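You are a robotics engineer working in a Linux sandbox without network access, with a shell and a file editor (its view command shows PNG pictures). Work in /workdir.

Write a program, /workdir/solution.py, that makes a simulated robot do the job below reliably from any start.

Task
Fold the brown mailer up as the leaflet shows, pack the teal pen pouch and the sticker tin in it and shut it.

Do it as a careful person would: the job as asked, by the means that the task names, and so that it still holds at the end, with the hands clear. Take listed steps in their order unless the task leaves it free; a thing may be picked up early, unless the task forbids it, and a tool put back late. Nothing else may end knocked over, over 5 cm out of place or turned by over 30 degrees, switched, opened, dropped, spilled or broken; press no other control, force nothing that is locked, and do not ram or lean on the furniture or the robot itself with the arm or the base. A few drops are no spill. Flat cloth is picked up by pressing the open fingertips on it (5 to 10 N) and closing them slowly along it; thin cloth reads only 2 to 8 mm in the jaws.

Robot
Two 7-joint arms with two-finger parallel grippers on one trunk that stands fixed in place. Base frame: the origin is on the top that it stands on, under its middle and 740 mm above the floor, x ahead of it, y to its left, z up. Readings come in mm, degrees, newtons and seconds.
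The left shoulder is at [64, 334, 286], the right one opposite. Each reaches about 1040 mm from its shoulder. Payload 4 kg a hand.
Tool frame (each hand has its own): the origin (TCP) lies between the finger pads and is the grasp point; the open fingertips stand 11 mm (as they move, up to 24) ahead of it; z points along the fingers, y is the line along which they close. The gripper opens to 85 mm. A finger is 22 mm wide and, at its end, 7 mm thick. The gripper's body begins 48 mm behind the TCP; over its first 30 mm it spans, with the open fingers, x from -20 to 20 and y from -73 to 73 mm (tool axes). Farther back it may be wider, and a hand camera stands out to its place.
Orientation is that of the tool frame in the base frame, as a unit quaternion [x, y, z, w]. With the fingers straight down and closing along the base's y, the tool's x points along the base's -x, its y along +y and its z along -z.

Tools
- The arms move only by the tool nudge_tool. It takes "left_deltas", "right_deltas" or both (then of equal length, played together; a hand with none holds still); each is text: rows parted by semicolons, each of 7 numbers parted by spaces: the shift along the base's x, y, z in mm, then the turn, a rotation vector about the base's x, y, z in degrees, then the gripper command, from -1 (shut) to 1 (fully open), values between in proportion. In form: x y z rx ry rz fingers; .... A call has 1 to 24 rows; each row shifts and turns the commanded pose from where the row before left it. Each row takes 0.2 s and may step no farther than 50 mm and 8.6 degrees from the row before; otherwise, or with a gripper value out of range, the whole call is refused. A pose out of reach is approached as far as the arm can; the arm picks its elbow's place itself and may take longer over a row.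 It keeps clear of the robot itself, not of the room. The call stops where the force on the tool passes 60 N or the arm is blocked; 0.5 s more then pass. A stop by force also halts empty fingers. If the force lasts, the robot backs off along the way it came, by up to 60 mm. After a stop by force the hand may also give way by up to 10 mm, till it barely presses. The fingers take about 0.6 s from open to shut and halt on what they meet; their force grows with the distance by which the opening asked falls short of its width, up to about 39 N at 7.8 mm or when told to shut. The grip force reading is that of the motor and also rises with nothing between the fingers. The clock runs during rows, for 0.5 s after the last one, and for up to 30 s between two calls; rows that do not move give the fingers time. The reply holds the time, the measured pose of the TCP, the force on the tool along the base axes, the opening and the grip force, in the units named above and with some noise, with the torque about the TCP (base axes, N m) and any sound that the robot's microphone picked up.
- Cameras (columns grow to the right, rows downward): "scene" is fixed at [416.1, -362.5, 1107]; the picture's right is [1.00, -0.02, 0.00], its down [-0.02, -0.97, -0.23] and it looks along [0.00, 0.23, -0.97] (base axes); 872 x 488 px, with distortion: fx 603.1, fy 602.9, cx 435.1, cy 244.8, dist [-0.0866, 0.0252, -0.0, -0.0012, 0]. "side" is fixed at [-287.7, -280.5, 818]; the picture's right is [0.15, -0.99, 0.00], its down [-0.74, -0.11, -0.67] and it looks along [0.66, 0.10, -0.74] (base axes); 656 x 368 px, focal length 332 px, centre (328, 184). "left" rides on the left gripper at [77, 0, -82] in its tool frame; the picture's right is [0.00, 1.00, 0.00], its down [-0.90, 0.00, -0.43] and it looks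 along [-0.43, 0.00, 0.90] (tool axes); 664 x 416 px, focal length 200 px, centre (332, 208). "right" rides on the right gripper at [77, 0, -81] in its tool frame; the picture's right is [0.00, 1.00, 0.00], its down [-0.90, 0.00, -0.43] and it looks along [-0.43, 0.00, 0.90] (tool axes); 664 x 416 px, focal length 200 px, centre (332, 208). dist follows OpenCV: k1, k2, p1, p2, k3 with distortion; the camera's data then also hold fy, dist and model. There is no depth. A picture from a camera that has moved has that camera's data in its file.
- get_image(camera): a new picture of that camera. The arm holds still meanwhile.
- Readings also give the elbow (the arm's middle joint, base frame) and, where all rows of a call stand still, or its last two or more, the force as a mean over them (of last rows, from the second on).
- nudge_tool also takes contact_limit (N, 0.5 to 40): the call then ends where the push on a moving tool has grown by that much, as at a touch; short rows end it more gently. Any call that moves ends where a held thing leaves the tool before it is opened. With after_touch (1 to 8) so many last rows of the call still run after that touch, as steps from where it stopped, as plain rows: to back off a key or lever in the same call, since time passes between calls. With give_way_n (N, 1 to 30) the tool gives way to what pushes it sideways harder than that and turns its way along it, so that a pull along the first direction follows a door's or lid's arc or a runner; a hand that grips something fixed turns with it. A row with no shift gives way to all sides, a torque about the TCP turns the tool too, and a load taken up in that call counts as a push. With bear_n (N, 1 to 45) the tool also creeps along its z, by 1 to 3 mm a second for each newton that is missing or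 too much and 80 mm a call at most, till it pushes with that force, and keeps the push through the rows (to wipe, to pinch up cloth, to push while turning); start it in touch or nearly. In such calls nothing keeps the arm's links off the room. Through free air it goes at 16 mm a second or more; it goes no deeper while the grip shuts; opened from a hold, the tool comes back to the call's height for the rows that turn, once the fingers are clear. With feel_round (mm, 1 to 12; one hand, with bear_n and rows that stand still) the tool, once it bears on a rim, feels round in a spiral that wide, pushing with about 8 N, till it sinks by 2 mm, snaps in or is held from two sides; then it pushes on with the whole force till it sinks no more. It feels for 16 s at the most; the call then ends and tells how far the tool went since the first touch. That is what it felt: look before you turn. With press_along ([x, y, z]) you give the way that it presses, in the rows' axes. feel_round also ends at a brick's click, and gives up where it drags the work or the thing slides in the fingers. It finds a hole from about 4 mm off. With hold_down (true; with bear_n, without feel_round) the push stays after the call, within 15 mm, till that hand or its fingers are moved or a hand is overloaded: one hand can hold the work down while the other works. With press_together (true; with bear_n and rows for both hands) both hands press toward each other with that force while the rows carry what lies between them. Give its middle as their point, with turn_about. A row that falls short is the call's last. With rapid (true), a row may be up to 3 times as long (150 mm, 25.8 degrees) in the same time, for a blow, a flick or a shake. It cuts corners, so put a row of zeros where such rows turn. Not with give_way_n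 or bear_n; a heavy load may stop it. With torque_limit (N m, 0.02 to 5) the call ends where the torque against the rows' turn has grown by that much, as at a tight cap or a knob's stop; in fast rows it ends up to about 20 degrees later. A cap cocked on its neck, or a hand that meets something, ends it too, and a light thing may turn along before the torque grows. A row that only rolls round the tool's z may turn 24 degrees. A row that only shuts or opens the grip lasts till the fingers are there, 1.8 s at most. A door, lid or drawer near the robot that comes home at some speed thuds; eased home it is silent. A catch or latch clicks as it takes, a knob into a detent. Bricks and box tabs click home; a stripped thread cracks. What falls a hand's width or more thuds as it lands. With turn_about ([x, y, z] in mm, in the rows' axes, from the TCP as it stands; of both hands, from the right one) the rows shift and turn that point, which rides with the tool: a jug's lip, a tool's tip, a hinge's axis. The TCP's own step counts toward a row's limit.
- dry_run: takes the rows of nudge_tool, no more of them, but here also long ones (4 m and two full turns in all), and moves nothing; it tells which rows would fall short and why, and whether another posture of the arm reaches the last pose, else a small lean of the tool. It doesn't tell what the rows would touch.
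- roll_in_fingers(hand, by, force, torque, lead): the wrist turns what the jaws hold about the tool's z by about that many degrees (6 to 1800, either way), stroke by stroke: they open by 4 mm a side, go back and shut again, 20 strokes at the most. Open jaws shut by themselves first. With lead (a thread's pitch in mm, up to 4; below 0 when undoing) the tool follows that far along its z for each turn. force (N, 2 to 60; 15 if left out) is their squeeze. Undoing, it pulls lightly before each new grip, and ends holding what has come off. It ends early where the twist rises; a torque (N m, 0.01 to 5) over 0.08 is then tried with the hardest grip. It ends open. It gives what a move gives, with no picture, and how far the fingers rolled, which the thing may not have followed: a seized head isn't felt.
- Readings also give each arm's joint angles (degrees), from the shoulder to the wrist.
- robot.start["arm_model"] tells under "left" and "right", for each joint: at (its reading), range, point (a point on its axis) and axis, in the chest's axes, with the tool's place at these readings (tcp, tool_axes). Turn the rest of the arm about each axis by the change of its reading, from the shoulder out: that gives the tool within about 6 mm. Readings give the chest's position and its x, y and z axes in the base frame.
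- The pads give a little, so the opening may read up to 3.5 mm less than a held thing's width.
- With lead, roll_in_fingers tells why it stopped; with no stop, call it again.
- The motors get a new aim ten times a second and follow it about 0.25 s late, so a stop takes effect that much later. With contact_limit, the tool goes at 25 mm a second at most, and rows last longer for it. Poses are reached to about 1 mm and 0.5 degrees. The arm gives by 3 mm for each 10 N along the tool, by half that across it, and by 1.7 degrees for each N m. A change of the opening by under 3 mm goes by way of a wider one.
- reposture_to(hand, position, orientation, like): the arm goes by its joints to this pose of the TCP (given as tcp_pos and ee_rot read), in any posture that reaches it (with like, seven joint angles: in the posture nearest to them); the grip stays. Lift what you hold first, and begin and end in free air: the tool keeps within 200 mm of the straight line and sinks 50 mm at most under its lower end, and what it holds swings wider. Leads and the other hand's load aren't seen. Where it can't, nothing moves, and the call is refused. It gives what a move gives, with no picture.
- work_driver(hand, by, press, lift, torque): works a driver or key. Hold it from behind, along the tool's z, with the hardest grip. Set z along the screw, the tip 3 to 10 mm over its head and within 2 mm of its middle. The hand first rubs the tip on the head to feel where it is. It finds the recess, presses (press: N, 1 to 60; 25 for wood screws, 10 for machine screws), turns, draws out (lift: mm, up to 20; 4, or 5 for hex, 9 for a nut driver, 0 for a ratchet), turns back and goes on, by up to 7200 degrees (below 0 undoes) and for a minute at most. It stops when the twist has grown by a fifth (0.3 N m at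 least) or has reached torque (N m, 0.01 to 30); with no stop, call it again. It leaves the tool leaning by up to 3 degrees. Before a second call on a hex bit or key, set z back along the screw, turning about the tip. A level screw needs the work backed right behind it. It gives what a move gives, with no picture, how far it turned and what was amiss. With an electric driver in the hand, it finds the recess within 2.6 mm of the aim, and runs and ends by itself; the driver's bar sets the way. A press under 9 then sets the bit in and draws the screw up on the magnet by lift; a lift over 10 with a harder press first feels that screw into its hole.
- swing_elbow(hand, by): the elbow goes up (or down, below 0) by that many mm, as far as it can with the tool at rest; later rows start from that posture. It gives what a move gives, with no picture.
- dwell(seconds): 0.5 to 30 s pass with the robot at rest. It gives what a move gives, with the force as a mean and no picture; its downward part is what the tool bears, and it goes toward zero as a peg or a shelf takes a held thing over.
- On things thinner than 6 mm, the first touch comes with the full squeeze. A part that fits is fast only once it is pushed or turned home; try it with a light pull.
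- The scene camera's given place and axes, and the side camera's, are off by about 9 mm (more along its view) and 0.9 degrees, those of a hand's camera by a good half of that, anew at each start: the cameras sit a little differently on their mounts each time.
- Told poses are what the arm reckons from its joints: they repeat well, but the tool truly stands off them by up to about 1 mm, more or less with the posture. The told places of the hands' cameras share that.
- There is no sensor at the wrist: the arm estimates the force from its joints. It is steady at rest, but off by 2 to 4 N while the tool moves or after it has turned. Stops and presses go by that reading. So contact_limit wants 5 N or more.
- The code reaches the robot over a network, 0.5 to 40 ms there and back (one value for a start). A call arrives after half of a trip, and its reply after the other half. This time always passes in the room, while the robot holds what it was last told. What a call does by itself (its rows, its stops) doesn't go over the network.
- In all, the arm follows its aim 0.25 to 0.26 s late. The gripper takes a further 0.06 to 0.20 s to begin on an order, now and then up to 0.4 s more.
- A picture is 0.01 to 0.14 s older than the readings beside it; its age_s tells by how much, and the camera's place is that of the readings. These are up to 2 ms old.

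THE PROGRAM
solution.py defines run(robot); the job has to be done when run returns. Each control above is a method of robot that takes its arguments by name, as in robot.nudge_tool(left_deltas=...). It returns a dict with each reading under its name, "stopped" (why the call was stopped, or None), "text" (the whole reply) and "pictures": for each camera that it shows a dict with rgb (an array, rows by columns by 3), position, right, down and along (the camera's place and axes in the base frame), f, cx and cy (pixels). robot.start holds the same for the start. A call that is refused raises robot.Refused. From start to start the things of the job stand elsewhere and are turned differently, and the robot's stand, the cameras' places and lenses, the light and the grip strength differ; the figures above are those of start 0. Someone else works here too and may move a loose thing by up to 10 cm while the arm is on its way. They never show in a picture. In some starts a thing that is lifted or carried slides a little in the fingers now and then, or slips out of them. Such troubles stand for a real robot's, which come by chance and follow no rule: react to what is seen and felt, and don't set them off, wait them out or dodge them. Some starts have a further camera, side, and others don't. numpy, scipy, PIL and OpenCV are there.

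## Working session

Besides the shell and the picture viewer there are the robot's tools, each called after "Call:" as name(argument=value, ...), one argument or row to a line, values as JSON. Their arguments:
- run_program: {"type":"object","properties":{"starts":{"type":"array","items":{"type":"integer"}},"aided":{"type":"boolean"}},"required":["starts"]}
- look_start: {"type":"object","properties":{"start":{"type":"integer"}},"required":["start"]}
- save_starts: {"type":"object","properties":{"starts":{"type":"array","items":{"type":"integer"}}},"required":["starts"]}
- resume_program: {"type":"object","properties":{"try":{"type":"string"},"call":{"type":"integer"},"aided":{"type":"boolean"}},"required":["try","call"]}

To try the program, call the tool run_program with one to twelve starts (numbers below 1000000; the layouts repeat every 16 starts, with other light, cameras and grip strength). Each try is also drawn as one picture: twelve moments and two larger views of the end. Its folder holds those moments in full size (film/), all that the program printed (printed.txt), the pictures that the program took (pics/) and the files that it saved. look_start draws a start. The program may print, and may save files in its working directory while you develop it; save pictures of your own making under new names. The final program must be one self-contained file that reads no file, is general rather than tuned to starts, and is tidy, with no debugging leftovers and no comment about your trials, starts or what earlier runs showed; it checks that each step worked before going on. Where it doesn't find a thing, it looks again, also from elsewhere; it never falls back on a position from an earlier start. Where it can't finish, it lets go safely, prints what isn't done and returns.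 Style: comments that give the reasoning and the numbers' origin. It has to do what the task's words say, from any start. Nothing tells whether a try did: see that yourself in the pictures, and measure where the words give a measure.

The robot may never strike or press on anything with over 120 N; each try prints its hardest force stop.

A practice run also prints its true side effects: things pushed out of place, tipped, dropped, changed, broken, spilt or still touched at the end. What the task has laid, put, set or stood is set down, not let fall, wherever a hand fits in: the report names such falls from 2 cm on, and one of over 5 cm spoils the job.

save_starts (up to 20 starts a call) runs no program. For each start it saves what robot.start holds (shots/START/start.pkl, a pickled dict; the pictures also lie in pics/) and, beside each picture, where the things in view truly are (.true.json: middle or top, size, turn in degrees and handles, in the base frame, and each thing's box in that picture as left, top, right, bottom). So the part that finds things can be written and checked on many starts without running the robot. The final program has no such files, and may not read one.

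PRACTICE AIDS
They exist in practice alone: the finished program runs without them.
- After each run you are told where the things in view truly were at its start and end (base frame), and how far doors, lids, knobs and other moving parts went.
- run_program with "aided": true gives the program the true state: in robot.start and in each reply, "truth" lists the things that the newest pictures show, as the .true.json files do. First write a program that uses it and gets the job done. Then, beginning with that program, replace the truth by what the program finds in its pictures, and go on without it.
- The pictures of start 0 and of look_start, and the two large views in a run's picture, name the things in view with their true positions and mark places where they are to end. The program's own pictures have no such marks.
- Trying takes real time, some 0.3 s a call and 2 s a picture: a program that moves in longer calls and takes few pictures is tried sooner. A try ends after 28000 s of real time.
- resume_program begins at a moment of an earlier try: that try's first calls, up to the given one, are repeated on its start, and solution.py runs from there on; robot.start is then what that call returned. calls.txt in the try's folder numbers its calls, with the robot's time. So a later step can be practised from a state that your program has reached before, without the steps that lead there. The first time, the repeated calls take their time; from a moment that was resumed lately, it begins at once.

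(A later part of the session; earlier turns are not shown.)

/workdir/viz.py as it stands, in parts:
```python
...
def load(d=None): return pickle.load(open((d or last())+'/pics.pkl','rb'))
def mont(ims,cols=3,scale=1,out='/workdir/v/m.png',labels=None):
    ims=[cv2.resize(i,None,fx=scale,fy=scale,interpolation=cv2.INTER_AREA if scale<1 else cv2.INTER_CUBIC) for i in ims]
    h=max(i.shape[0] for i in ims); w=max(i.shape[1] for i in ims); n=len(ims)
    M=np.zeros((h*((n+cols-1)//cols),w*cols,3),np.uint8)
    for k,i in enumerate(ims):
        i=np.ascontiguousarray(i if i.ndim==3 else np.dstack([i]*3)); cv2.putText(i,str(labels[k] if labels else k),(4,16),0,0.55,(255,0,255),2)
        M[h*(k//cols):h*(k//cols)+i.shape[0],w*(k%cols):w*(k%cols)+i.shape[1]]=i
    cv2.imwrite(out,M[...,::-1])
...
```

View /workdir/v/m.png

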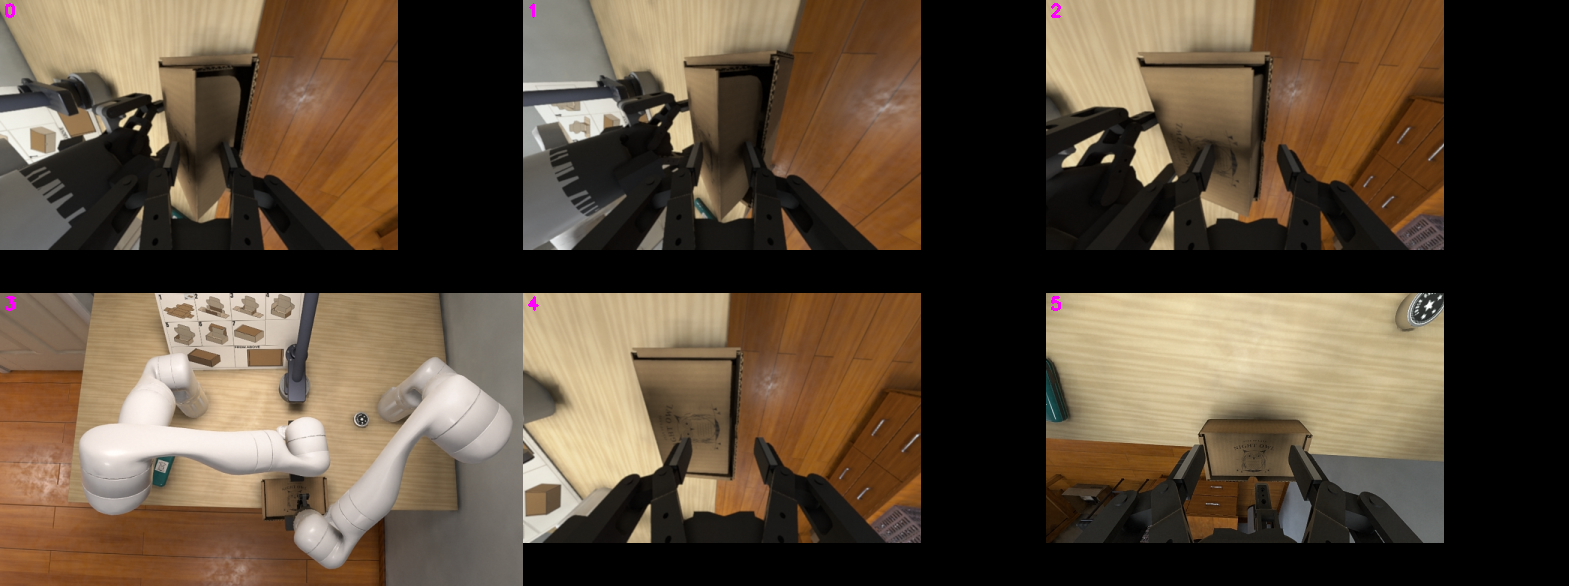

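```bash
cd /workdir
python3 - <<'EOF'
from viz import *
ims=[pickle.load(open(f'shots/{i}/start.pkl','rb'))['pictures']['scene']['rgb'] for i in range(16)]
mont(ims,4,0.55)
import json
for i in range(16):
    T={}
    for f in glob.glob(f'shots/{i}/pics/*.true.json'):
        d=json.load(open(f)); d=d if isinstance(d,list) else d.get('things',d)
        for t in d: T[t['name']]=t
    s=pickle.load(open(f'shots/{i}/start.pkl','rb'))
    print(i,*[(n[-6:],T[n]['centre'][:2],T[n].get('yaw')) for n in ('brown mailer','teal pen pouch','sticker tin','mailer leaflet') if n in T],'side' in s['pictures'],np.round(s['pictures']['scene']['position']))
EOF
```

```text
0 ('mailer', [431.0, -230.0], -29.0) (' pouch', [18.0, -120.0], 90.0) ('er tin', [822.0, -46.0], 119.0) ('eaflet', [440.0, 177.0], -12.0) True [ 416. -362. 1107.]
1 ('mailer', [252.0, -183.0], 125.0) (' pouch', [182.0, -568.0], -44.0) ('er tin', [260.0, 86.0], 59.0) True [ 437. -520. 1055.]
2 ('mailer', [248.0, 216.0], 168.0) (' pouch', [652.0, 155.0], -116.0) ('er tin', [17.0, 133.0], 137.0) ('eaflet', [304.0, -178.0], -180.0) True [ 350.  366. 1057.]
3 ('mailer', [206.0, -102.0], 56.0) (' pouch', [265.0, -399.0], -36.0) ('er tin', [62.0, 220.0], -25.0) True [ 467. -190. 1049.]
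4 ('mailer', [227.0, -31.0], 73.0) (' pouch', [267.0, -419.0], 74.0) ('er tin', [101.0, 224.0], -22.0) True [ 352. -101. 1040.]
5 ('mailer', [215.0, 11.0], 65.0) (' pouch', [196.0, -263.0], 156.0) ('er tin', [214.0, 285.0], -171.0) True [ 489. -106. 1002.]
6 ('mailer', [241.0, 21.0], 95.0) (' pouch', [196.0, -338.0], -106.0) ('er tin', [80.0, 234.0], -87.0) True [ 500. -142.  983.]
7 ('mailer', [186.0, 14.0], 86.0) (' pouch', [8.0, -208.0], 74.0) ('er tin', [226.0, 372.0], -145.0) True [ 474.  110. 1059.]
8 ('mailer', [202.0, 75.0], 116.0) (' pouch', [155.0, -310.0], 9.0) ('er tin', [214.0, 342.0], -158.0) True [ 323.   74. 1104.]
9 ('mailer', [217.0, -244.0], 80.0) (' pouch', [206.0, -594.0], -146.0) ('er tin', [109.0, 46.0], -131.0) True [ 274.  -56. 1052.]
10 ('mailer', [220.0, -52.0], 100.0) (' pouch', [231.0, -424.0], -42.0) ('er tin', [217.0, 341.0], -146.0) True [ 393. -158. 1205.]
11 ('mailer', [254.0, -154.0], 115.0) (' pouch', [228.0, -517.0], -48.0) ('er tin', [145.0, 171.0], 133.0) True [ 354. -306. 1062.]
12 ('mailer', [244.0, 123.0], 116.0) (' pouch', [200.0, -290.0], -169.0) ('er tin', [254.0, 371.0], -120.0) True [ 467.  249. 1073.]
13 ('mailer', [232.0, -146.0], 102.0) (' pouch', [177.0, -606.0], -32.0) ('er tin', [120.0, 110.0], 75.0) True [ 325.   -9. 1066.]
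14 ('mailer', [138.0, 160.0], 129.0) (' pouch', [72.0, 545.0], 164.0) ('er tin', [37.0, -133.0], -142.0) ('eaflet', [454.0, 195.0], -73.0) True [-431.  190. 1447.]
15 ('mailer', [253.0, 16.0], 121.0) (' pouch', [186.0, -298.0], 10.0) ('er tin', [270.0, 236.0], 99.0) True [ 447.   92. 1008.]
```

View /workdir/v/m.png

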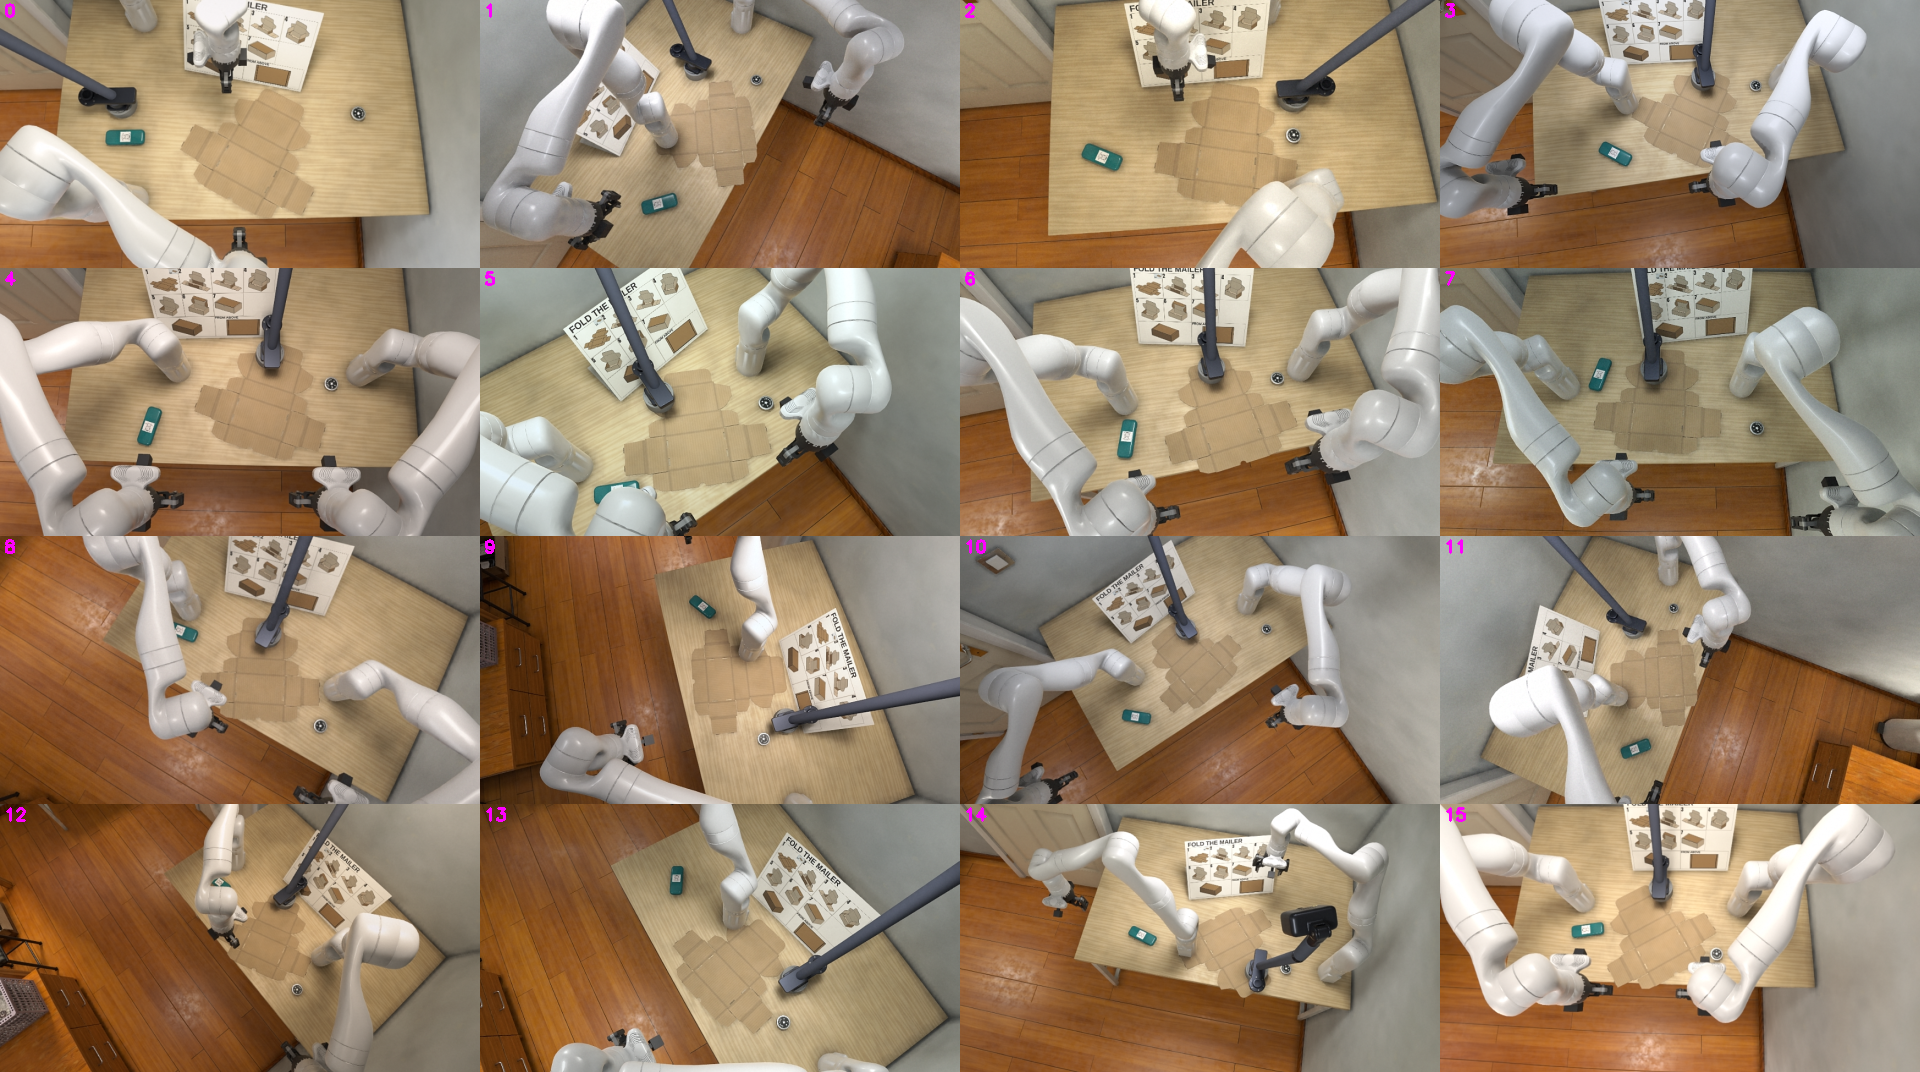

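```bash
cd /workdir; python3 - <<'EOF'
from viz import *
import os
np.set_printoptions(suppress=True,precision=0,linewidth=200)
L=sorted(int(d) for d in os.listdir('shots') if d.isdigit())
for i in L:
    s=pickle.load(open(f'shots/{i}/start.pkl','rb'))
    print(i,*[np.array(s[h+k]) for h in('left','right') for k in ('_tcp_pos','_joint angles')],'side' in s['pictures'],s['pictures']['scene']['rgb'].shape[:2],s['pictures']['left']['rgb'].shape[:2])
ims=[]
for i,c in ((0,'scene'),(7,'scene'),(11,'scene'),(14,'scene'),(0,'right'),(5,'left')):
    im=pickle.load(open(f'shots/{i}/start.pkl','rb'))['pictures'][c]['rgb']
    l=np.log(cv2.GaussianBlur(im.astype(np.float32),(0,0),1)+4)
    hue=np.degrees(np.arctan2(l[...,1]-l[...,2],l[...,0]-l[...,1]))
    ims.append(cv2.applyColorMap(np.clip((hue-30)*3.5,0,255).astype(np.uint8),cv2.COLORMAP_TURBO)[...,::-1])
mont(ims,3,0.65)
EOF
```

```text
0 [376.  13. 240.] [ 42.  22.  -4.  91.   2.  66. 133.] [ 405. -473.  323.] [  16.   11.   47.   95.   -8.   78. -148.] True (488, 872) (416, 664)
1 [536. -82. 303.] [ 42.  50.   4.  30.  -3. 100. 140.] [ 168. -662.  342.] [ -46.    5.   29.   95.   -3.   80. -104.] True (488, 872) (416, 664)
2 [471. 587. 241.] [ -16.   28.   25.   84.  -12.   70. -137.] [376.   5. 239.] [ 45.  24.  -2.  89.   1.  67. 133.] True (488, 872) (416, 664)
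3 [453. -78. 343.] [ 48.  37.   4.  47.  -2.  96. 135.] [ 401. -575.  290.] [ -19.   17.   23.   91.   -7.   74. -137.] True (488, 872) (416, 664)
4 [452.  87. 318.] [ 14.  24. -28.  78.  11.  81. 139.] [ 456. -295.  334.] [-44.  33. -83.  86.  33.  90. 142.] True (488, 872) (416, 664)
5 [424. 179. 266.] [ -9.  19. -41.  97.  13.  69. 144.] [ 422. -182.  316.] [-13.  17. -47.  90.  12.  78. 145.] True (488, 872) (416, 664)
6 [441. 130. 323.] [  6.  20. -31.  83.  10.  80. 143.] [ 478. -258.  274.] [-27.  27. -55.  90.  22.  75. 149.] True (488, 872) (416, 664)
7 [524. 422. 290.] [  19.   28.   49.   81.  -21.   80. -150.] [458. -43. 244.] [ 25.  29. -17.  82.   8.  71. 137.] True (488, 872) (416, 664)
8 [417. 348. 330.] [-60.  33. -93.  94.  33.  89. 146.] [375. -23. 288.] [ 41.  19.  -4.  86.   1.  74. 135.] True (488, 872) (416, 664)
9 [539. -63. 304.] [ 36.  48.  -9.  35.   7.  98. 138.] [ 209. -782.  277.] [ -60.   24.   18.   82.   -8.   75. -101.] True (488, 872) (416, 664)
10 [538.  73. 320.] [ 15.  36. -28.  58.  16.  90. 142.] [ 324. -713.  273.] [ -67.   24.  -18.   83.    7.   74. -131.] True (488, 872) (416, 664)
11 [372. -58. 281.] [ 54.  27.   5.  76.  -2.  77. 131.] [ 368. -573.  342.] [ -22.   11.   21.   88.   -4.   82. -137.] True (488, 872) (416, 664)
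12 [462. 503. 287.] [   4.   21.   38.   88.  -13.   75. -143.] [376.  19. 246.] [ 47.  25.  -2.  86.   1.  69. 132.] True (488, 872) (416, 664)
13 [542. -42. 332.] [ 39.  46.   4.  33.  -3. 101. 143.] [  70. -805.  264.] [-76.  25.  20.  83.  -8.  73. -84.] True (488, 872) (416, 664)
14 [ 64. 802. 238.] [-83.  25.  10.  87.  -4.  68. -86.] [375.  34. 254.] [ 49.  26.  -1.  83.   0.  71. 131.] True (488, 872) (416, 664)
15 [434. 154. 254.] [ -2.  22. -38.  95.  14.  68. 141.] [ 431. -157.  307.] [ -7.  20. -44.  89.  14.  77. 141.] True (488, 872) (416, 664)
16 [374.  29. 268.] [ 40.  20.  -5.  90.   2.  70. 135.] [ 547. -495.  259.] [   9.   36.   50.   76.  -27.   80. -140.] True (488, 872) (416, 664)
17 [451. -90. 253.] [ 51.  39.   9.  61.  -6.  81. 137.] [ 170. -662.  337.] [ -56.    5.   18.   95.   -2.   79. -106.] True (488, 872) (416, 664)
18 [489. 582. 269.] [ -10.   30.   35.   78.  -17.   77. -135.] [374.  38. 264.] [ 49.  26.  -0.  81.   0.  73. 131.] True (488, 872) (416, 664)
30 [ 64. 801. 286.] [-84.  23.   8.  81.  -3.  76. -88.] [370.  70. 333.] [ 53.  27.   2.  66.  -1.  87. 129.] True (488, 872) (416, 664)
35 [538. -78. 298.] [ 42.  49.   4.  33.  -3.  98. 141.] [ 453. -621.  293.] [ -21.   26.   26.   77.  -11.   79. -134.] True (488, 872) (416, 664)
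1000 [451. 304. 297.] [-45.  29. -74.  93.  28.  80. 147.] [458. -46. 245.] [ 22.  29. -21.  82.  11.  71. 136.] True (488, 872) (416, 664)
500003 [376.  -8. 270.] [ 44.  23.  -4.  85.   2.  72. 132.] [ 454. -485.  292.] [  12.   20.   48.   91.  -15.   76. -143.] True (488, 872) (416, 664)
```

View /workdir/v/m.png

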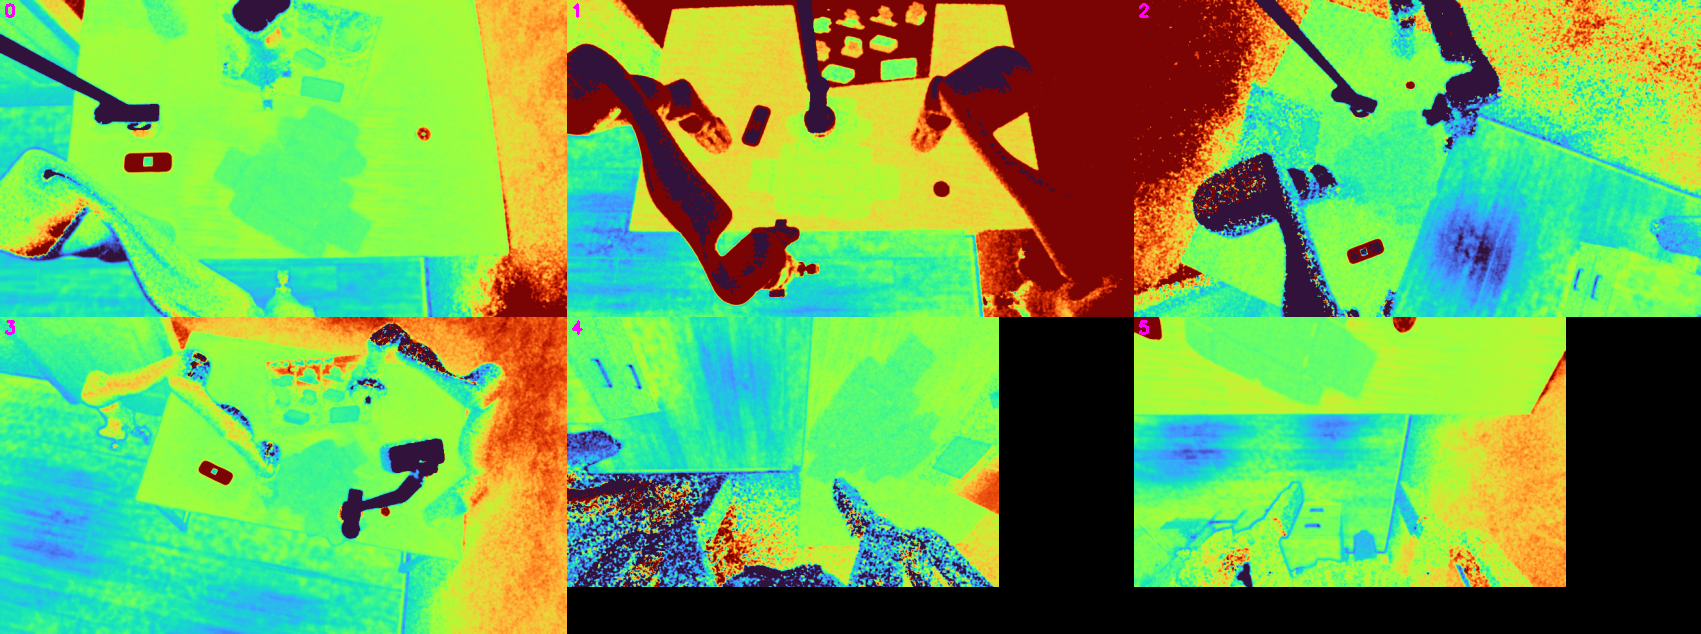

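```bash
cd /workdir && ls && cat lib.py && cat dev.py
```

```text
__pycache__
dev.py
kin.py
lib.py
pics
pr
runs
shots
solution.py
start0
steps.py
t1.py
v
viz.py
import numpy as np, pickle, time
from scipy.spatial.transform import Rotation as Rot
np.set_printoptions(precision=1,suppress=True,linewidth=170)
H=('left','right')
def V(*a): return np.array(a,float)
def unit(v): v=np.asarray(v,float); return v/np.linalg.norm(v)
def rot(ax,deg): return Rot.from_rotvec(unit(ax)*np.radians(deg)).as_matrix()
X,Y,Z=np.eye(3)
def frame(z,x=None,y=None):
    z=unit(z)
    if x is not None:
        x=unit(x-z*np.dot(x,z)); y=np.cross(z,x)
    else:
        y=unit(y-z*np.dot(y,z)); x=np.cross(y,z)
    return np.c_[x,y,z]
class Bot:
    def __init__(s,robot):
        s.robot=robot; s.r=dict(robot.start); s.pics=[]
        if 'left_tcp_pos' not in s.r: s.r=robot.dwell(seconds=0.5)
        s.g={h:(-1 if s.r[h+'_grip_force']>10 else np.clip(s.r[h+'_width']/42.5-1,-1,1)) for h in H}
        s.cmd={h:s.pose(h) for h in H}; s.T={}; s.note(robot.start)
    def note(s,r):
        for t in r.get('truth',[]): s.T[t['name'].replace('brown mailer ','')]=t
    def pose(s,h): return V(*s.r[h+'_tcp_pos']),Rot.from_quat(s.r[h+'_ee_rot']).as_matrix()
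    def F(s,h): return V(*s.r[h+'_wrist_force'])
    def sync(s,h): s.cmd[h]=s.pose(h)
    def rows(s,h,way,step,astep):
        p,R=s.cmd[h]; out=[]; g=s.g[h]
        for w in way:
            q=p if w[0] is None else np.asarray(w[0],float); S=R if len(w)<2 or w[1] is None else w[1]
            g=g if len(w)<3 else w[2]
            rv=Rot.from_matrix(S@R.T).as_rotvec(degrees=True)
            n=int(max(1,np.ceil(np.linalg.norm(q-p)/step),np.ceil(np.linalg.norm(rv)/astep)))
            out+=[(p+(q-p)*i/n,Rot.from_rotvec(rv*i/n,degrees=True).as_matrix()@R,g) for i in range(1,n+1)]; p,R=q,S
        return out
    def move(s,step=40,astep=8,**kw):
        import re
        ways={h:kw.pop(h) for h in H if h in kw}
        for h in ways:
            if s.pose(h)[0][2]>95 and np.linalg.norm(s.F(h))<7 and np.linalg.norm(s.pose(h)[0]-s.cmd[h][0])>1.2: s.sync(h)
        rows={h:s.rows(h,w,step,astep) for h,w in ways.items()}
        while any(rows.values()):
            n=min(24,max(map(len,rows.values()))); a={}
            for h in rows:
                rows[h]+=[rows[h][-1] if rows[h] else (*s.cmd[h],s.g[h])]*(n-len(rows[h])); t=[]
                for p,R,g in rows[h][:n]:
                    t.append(' '.join('%.4f'%v for v in np.r_[p-s.cmd[h][0],Rot.from_matrix(R@s.cmd[h][1].T).as_rotvec(degrees=True),g])); s.cmd[h]=(p,R); s.g[h]=g
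                a[h+'_deltas']=';'.join(t)
            s.r=s.robot.nudge_tool(**a,**kw); s.note(s.r); s.extra()
            why=s.r['stopped'] or next((k for k in s.r if 'out of reach' in k),None)
            if why:
                if 'as much as' not in why: print('STOP',why[:200])
                if 'held thing left' in why:
                    n=int((re.findall(r'row (\d+)',why) or [n])[0])-1
                    for h in H: s.sync(h)
                    for h in rows: rows[h]=s.rows(h,rows[h][n:],49,8.5)
                    continue
                for h in H: s.sync(h)
                return why
            rows={h:r[n:] for h,r in rows.items()}
    def extra(s):
        for k,v in s.r.items():
            if not(k in('stopped','text','clock','truth','pictures') or k.startswith(('left_','right_','chest')) or 'joints allow' in k or 'so far' in k or k.startswith('stopped')): print('   >>',k,':',v)
    def dwell(s,t=0.5): s.r=s.robot.dwell(seconds=t); s.note(s.r); s.extra()
    def repo(s,h,p,R,like=None):
        kw={} if like is None else dict(like=[float(v) for v in like])
        s.r=s.robot.reposture_to(hand=h,position=[float(v) for v in p],orientation=[float(v) for v in Rot.from_matrix(R).as_quat()],**kw); s.cmd[h]=(V(*p),R); s.extra()
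    def pic(s,c):
        r=s.robot.get_image(camera=c); s.note(r); p=r['pictures'][c]; p['name']=c; p['tools']={h:s.pose(h) for h in H}; p['width']={h:s.r[h+'_width'] for h in H}; p['truth']=r.get('truth'); s.pics.append(p); return p
    def save(s): pickle.dump(s.pics,open('pics.pkl','wb'))
    def box(s):
        t=s.T['brown mailer']; return V(t['centre'][0],t['centre'][1],0),rot(Z,t['yaw'])
    def ang(s):
        t=s.T['brown mailer']
        return str(t['centre'])+' y%g t%g '%(t['yaw'],t['tilt'])+' '.join('%s=%g'%(''.join(w[0] for w in n.split()),t['now']) for n,t in s.T.items() if 'now' in t and abs(t['now'])>0.4)
from kin import *
def tipz(w): return 24-57.15*(0.9954-np.sqrt(1-((w/2-5.5)/57.15)**2))
sd=lambda a:np.sin(np.radians(a)); cd=lambda a:np.cos(np.radians(a))
HS={1:'left',-1:'right'}
class Dev(Bot):
    def setbox(s,c=None,yaw=None):
        if c is None: s.c,s.B=s.box()
        else: s.c,s.B=V(c[0],c[1],0),rot(Z,yaw)
    def fine(s):
        "box pose from all true pivots"
        ref={'back wall':(0,56.6),'front wall':(0,-56.6),'left outer wall':(-98.3,0),'right outer wall':(98.3,0)}
        s.T={}; s.pic('scene'); s.pics.pop(); s.pic('left'); s.pics.pop(); t=s.T['brown mailer']
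        A=[(0,0)]+[ref[k] for k in ref if k in s.T]; Bp=[t['centre'][:2]]+[s.T[k]['pivot'][:2] for k in ref if k in s.T]
        A=np.array(A)@[1,1j]; Bp=np.array(Bp)@[1,1j]; r=((Bp-Bp.mean())*np.conj(A-A.mean())).sum()+1e4*np.exp(1j*np.radians(t['yaw'])); r/=abs(r); c=Bp.mean()-r*A.mean()
        s.setbox((c.real,c.imag),np.degrees(np.angle(r))); print('box %.1f %.1f %.1f'%(c.real,c.imag,np.degrees(np.angle(r))))
    def P(s,u,v,z,lu=0,lv=0,cam=-90,w=0,off=(0,0,0)):
        "tip centre (+off in tool axes) at u,v,z; leaning lu toward +u, lv toward +v; camera toward angle cam in box"
        R=s.B@rot(X,-lv)@rot(Y,lu)@frame(-Z,x=V(cd(cam),sd(cam),0))
        return (s.c+s.B@V(u,v,z)-R@(V(0,0,tipz(w))+V(*off)),R,w/42.5-1)
    def loc(s,h):
        p,R=s.pose(h); return s.B.T@(p+R@V(0,0,tipz(min(85,s.r[h+'_width'])))-s.c)
    def swivel(s,h):
        t,R,P,A=K[h].fk(s.r[h+'_joint angles']); d=unit(P[5]-P[1]); e=P[3]-P[1]; n=unit(np.cross(Z,d)); return np.degrees(np.arctan2(e@n,e@np.cross(d,n)))
    def st(s,t,*hs):
        print(t,*['%s%s F%s w%.0f m%.0f sw%.0f'%(h[0],s.loc(h),np.round(s.B.T@s.F(h)).astype(int),s.r[h+'_width'],K[h].margin(V(*s.r[h+'_joint angles'])),s.swivel(h)) for h in hs],s.ang())
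    def ang(s):
        t=s.T['brown mailer']; old=getattr(s,'old',{}); new={n:t['now'] for n,t in s.T.items() if 'now' in t}; out=[]
        nm=lambda n:''.join(w[0] for w in n.split()) if ' ' in n else n
        for n,a in new.items():
            if abs(a-old.get(n,0))>1.4: out.append('%s=%.0f'%(nm(n),a)); old[n]=a
        k='%g,%g,%g y%g t%g '%(*t['centre'],t['yaw'],t['tilt'])
        if old.get('b')!=k: out.append(k); old['b']=k
        s.old=old; return ' '.join(out)
    def go(s,h,*way,**kw): return s.move(**{h:list(way)},**kw)
    def up(s,h,dz=60): s.go(h,(s.cmd[h][0]+dz*Z,))
    def press(s,h,pose,depth=10):
        p,R,g=pose; s.go(h,(V(p[0],p[1],max(p[2]+12,s.cmd[h][0][2])),R,g),(p+12*Z,R,g)); s.go(h,(p-depth*Z,R,g),step=5)
    def pics_(s,*cs):
        for c in cs or ('scene','left','right'): s.pic(c)
```

```bash
cd /workdir && cat kin.py && cat viz.py && cat solution.py && cat pr && wc -l steps.py
```

```text
from lib import *
def rodr(a,t):
    K=np.array([[0,-a[2],a[1]],[a[2],0,-a[0]],[-a[1],a[0],0]]); return np.eye(3)+np.sin(t)*K+(1-np.cos(t))*K@K
class Kin:
    def __init__(s,m,chest=V(0,0,285.8)):
        s.q0=V(*m['at']); s.lim=np.array(m['range']); s.pt=np.array(m['point'])+chest; s.ax=np.array([unit(a) for a in m['axis']])
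        s.tcp=V(*m['tcp'])+chest; s.R0=Rot.from_matrix(np.array(m['tool_axes']).T).as_matrix()
    def fk(s,q):
        R=np.eye(3); t=np.zeros(3); P=[];A=[]
        for i in range(7):
            P.append(R@s.pt[i]+t); A.append(R@s.ax[i])
            S=rodr(s.ax[i],np.radians(q[i]-s.q0[i])); t=t+R@(s.pt[i]-S@s.pt[i]); R=R@S
        return R@s.tcp+t,R@s.R0,np.array(P),np.array(A)
    def ik(s,p,R,q,it=60,gain=0.3):
        q=np.array(q,float); mid=s.lim.mean(1); half=np.ptp(s.lim,axis=1)/2
        for k in range(it):
            t,S,P,A=s.fk(q)
            e=np.r_[(p-t)/300,Rot.from_matrix(R@S.T).as_rotvec()]
            J=np.r_[np.cross(A,t-P).T/300,A.T]
            Ji=J.T@np.linalg.inv(J@J.T+1e-3*np.eye(6))
            g=-((q-mid)/half)**7*gain*(k<it-4)
            d=Ji@e+g-Ji@(J@g); d*=min(1,0.3/max(1e-9,abs(d).max()))
            q=np.clip(q+np.degrees(d),s.lim[:,0],s.lim[:,1])
        t,S,P,A=s.fk(q)
        err=np.linalg.norm(p-t)+np.degrees(Rot.from_matrix(R@S.T).magnitude())
        return q,err
    def margin(s,q): return np.minimum(q-s.lim[:,0],s.lim[:,1]-q).min()
    def seed(s,h,p):
        a=np.degrees(np.arctan2(*(p-s.pt[0])[1::-1])); return V(-a if h=='left' else a,20,0,90,0,70,0)
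    def best(s,h,p,R):
        out=[]
        for q7 in (-120,0,120):
            q=s.seed(h,p); q[6]=q7; q,e=s.ik(p,R,q); out.append((s.margin(q)-100*(e>1),tuple(q)))
        m,q=max(out); return V(*q),m
M=pickle.load(open('/workdir/shots/0/start.pkl','rb'))['arm_model']
K={h:Kin(M[h]) for h in H}
def goto(b,h,p,R):
    q,m=K[h].best(h,p,R)
    try: b.repo(h,p,R,q)
    except b.robot.Refused as e: print('REFUSED',h,p,q,m,e); return None
    return m
import sys,glob,pickle,cv2,numpy as np
def last(): return sorted(glob.glob('/workdir/runs/*'),key=lambda s:int(s.split('/')[-1].split('_')[0]))[-1]
def load(d=None): return pickle.load(open((d or last())+'/pics.pkl','rb'))
def mont(ims,cols=3,scale=1,out='/workdir/v/m.png',labels=None):
    ims=[cv2.resize(i,None,fx=scale,fy=scale,interpolation=cv2.INTER_AREA if scale<1 else cv2.INTER_CUBIC) for i in ims]
    h=max(i.shape[0] for i in ims); w=max(i.shape[1] for i in ims); n=len(ims)
    M=np.zeros((h*((n+cols-1)//cols),w*cols,3),np.uint8)
    for k,i in enumerate(ims):
        i=np.ascontiguousarray(i if i.ndim==3 else np.dstack([i]*3)); cv2.putText(i,str(labels[k] if labels else k),(4,16),0,0.55,(255,0,255),2)
        M[h*(k//cols):h*(k//cols)+i.shape[0],w*(k%cols):w*(k%cols)+i.shape[1]]=i
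    cv2.imwrite(out,M[...,::-1])
def proj(p,P):
    d=np.asarray(P)-p['position']; z=d@p['along']; x=d@p['right']/z; y=d@p['down']/z
    if 'dist' in p:
        k1,k2,p1,p2,k3=p['dist']; r=x*x+y*y; f=1+k1*r+k2*r*r+k3*r**3
        x,y=x*f+2*p1*x*y+p2*(r+2*x*x),y*f+p1*(r+2*y*y)+2*p2*x*y
    return np.stack([p['f']*x+p['cx'],p.get('fy',p['f'])*y+p['cy']],-1)
if __name__=='__main__':
    P=load(); idx=eval(sys.argv[1]) if len(sys.argv)>1 and sys.argv[1]!='all' else range(len(P)); idx=list(idx)
    mont([P[i]['rgb'] for i in idx],int(sys.argv[2]) if len(sys.argv)>2 else 3,float(sys.argv[3]) if len(sys.argv)>3 else 0.7,labels=idx)
import sys; sys.path.insert(0,'/workdir')
from steps import *
def run(robot):
    b=Dev(robot); b.fine(); tuck3(b); b.save()
#!/bin/bash
d=$(ls -d /workdir/runs/* | sort -V | tail -1); n=$(wc -c < $d/printed.txt); if [ $n -gt 2500 ]; then head -c $((n-2400)) $d/printed.txt | cut -c1-260; fi
277 steps.py
```

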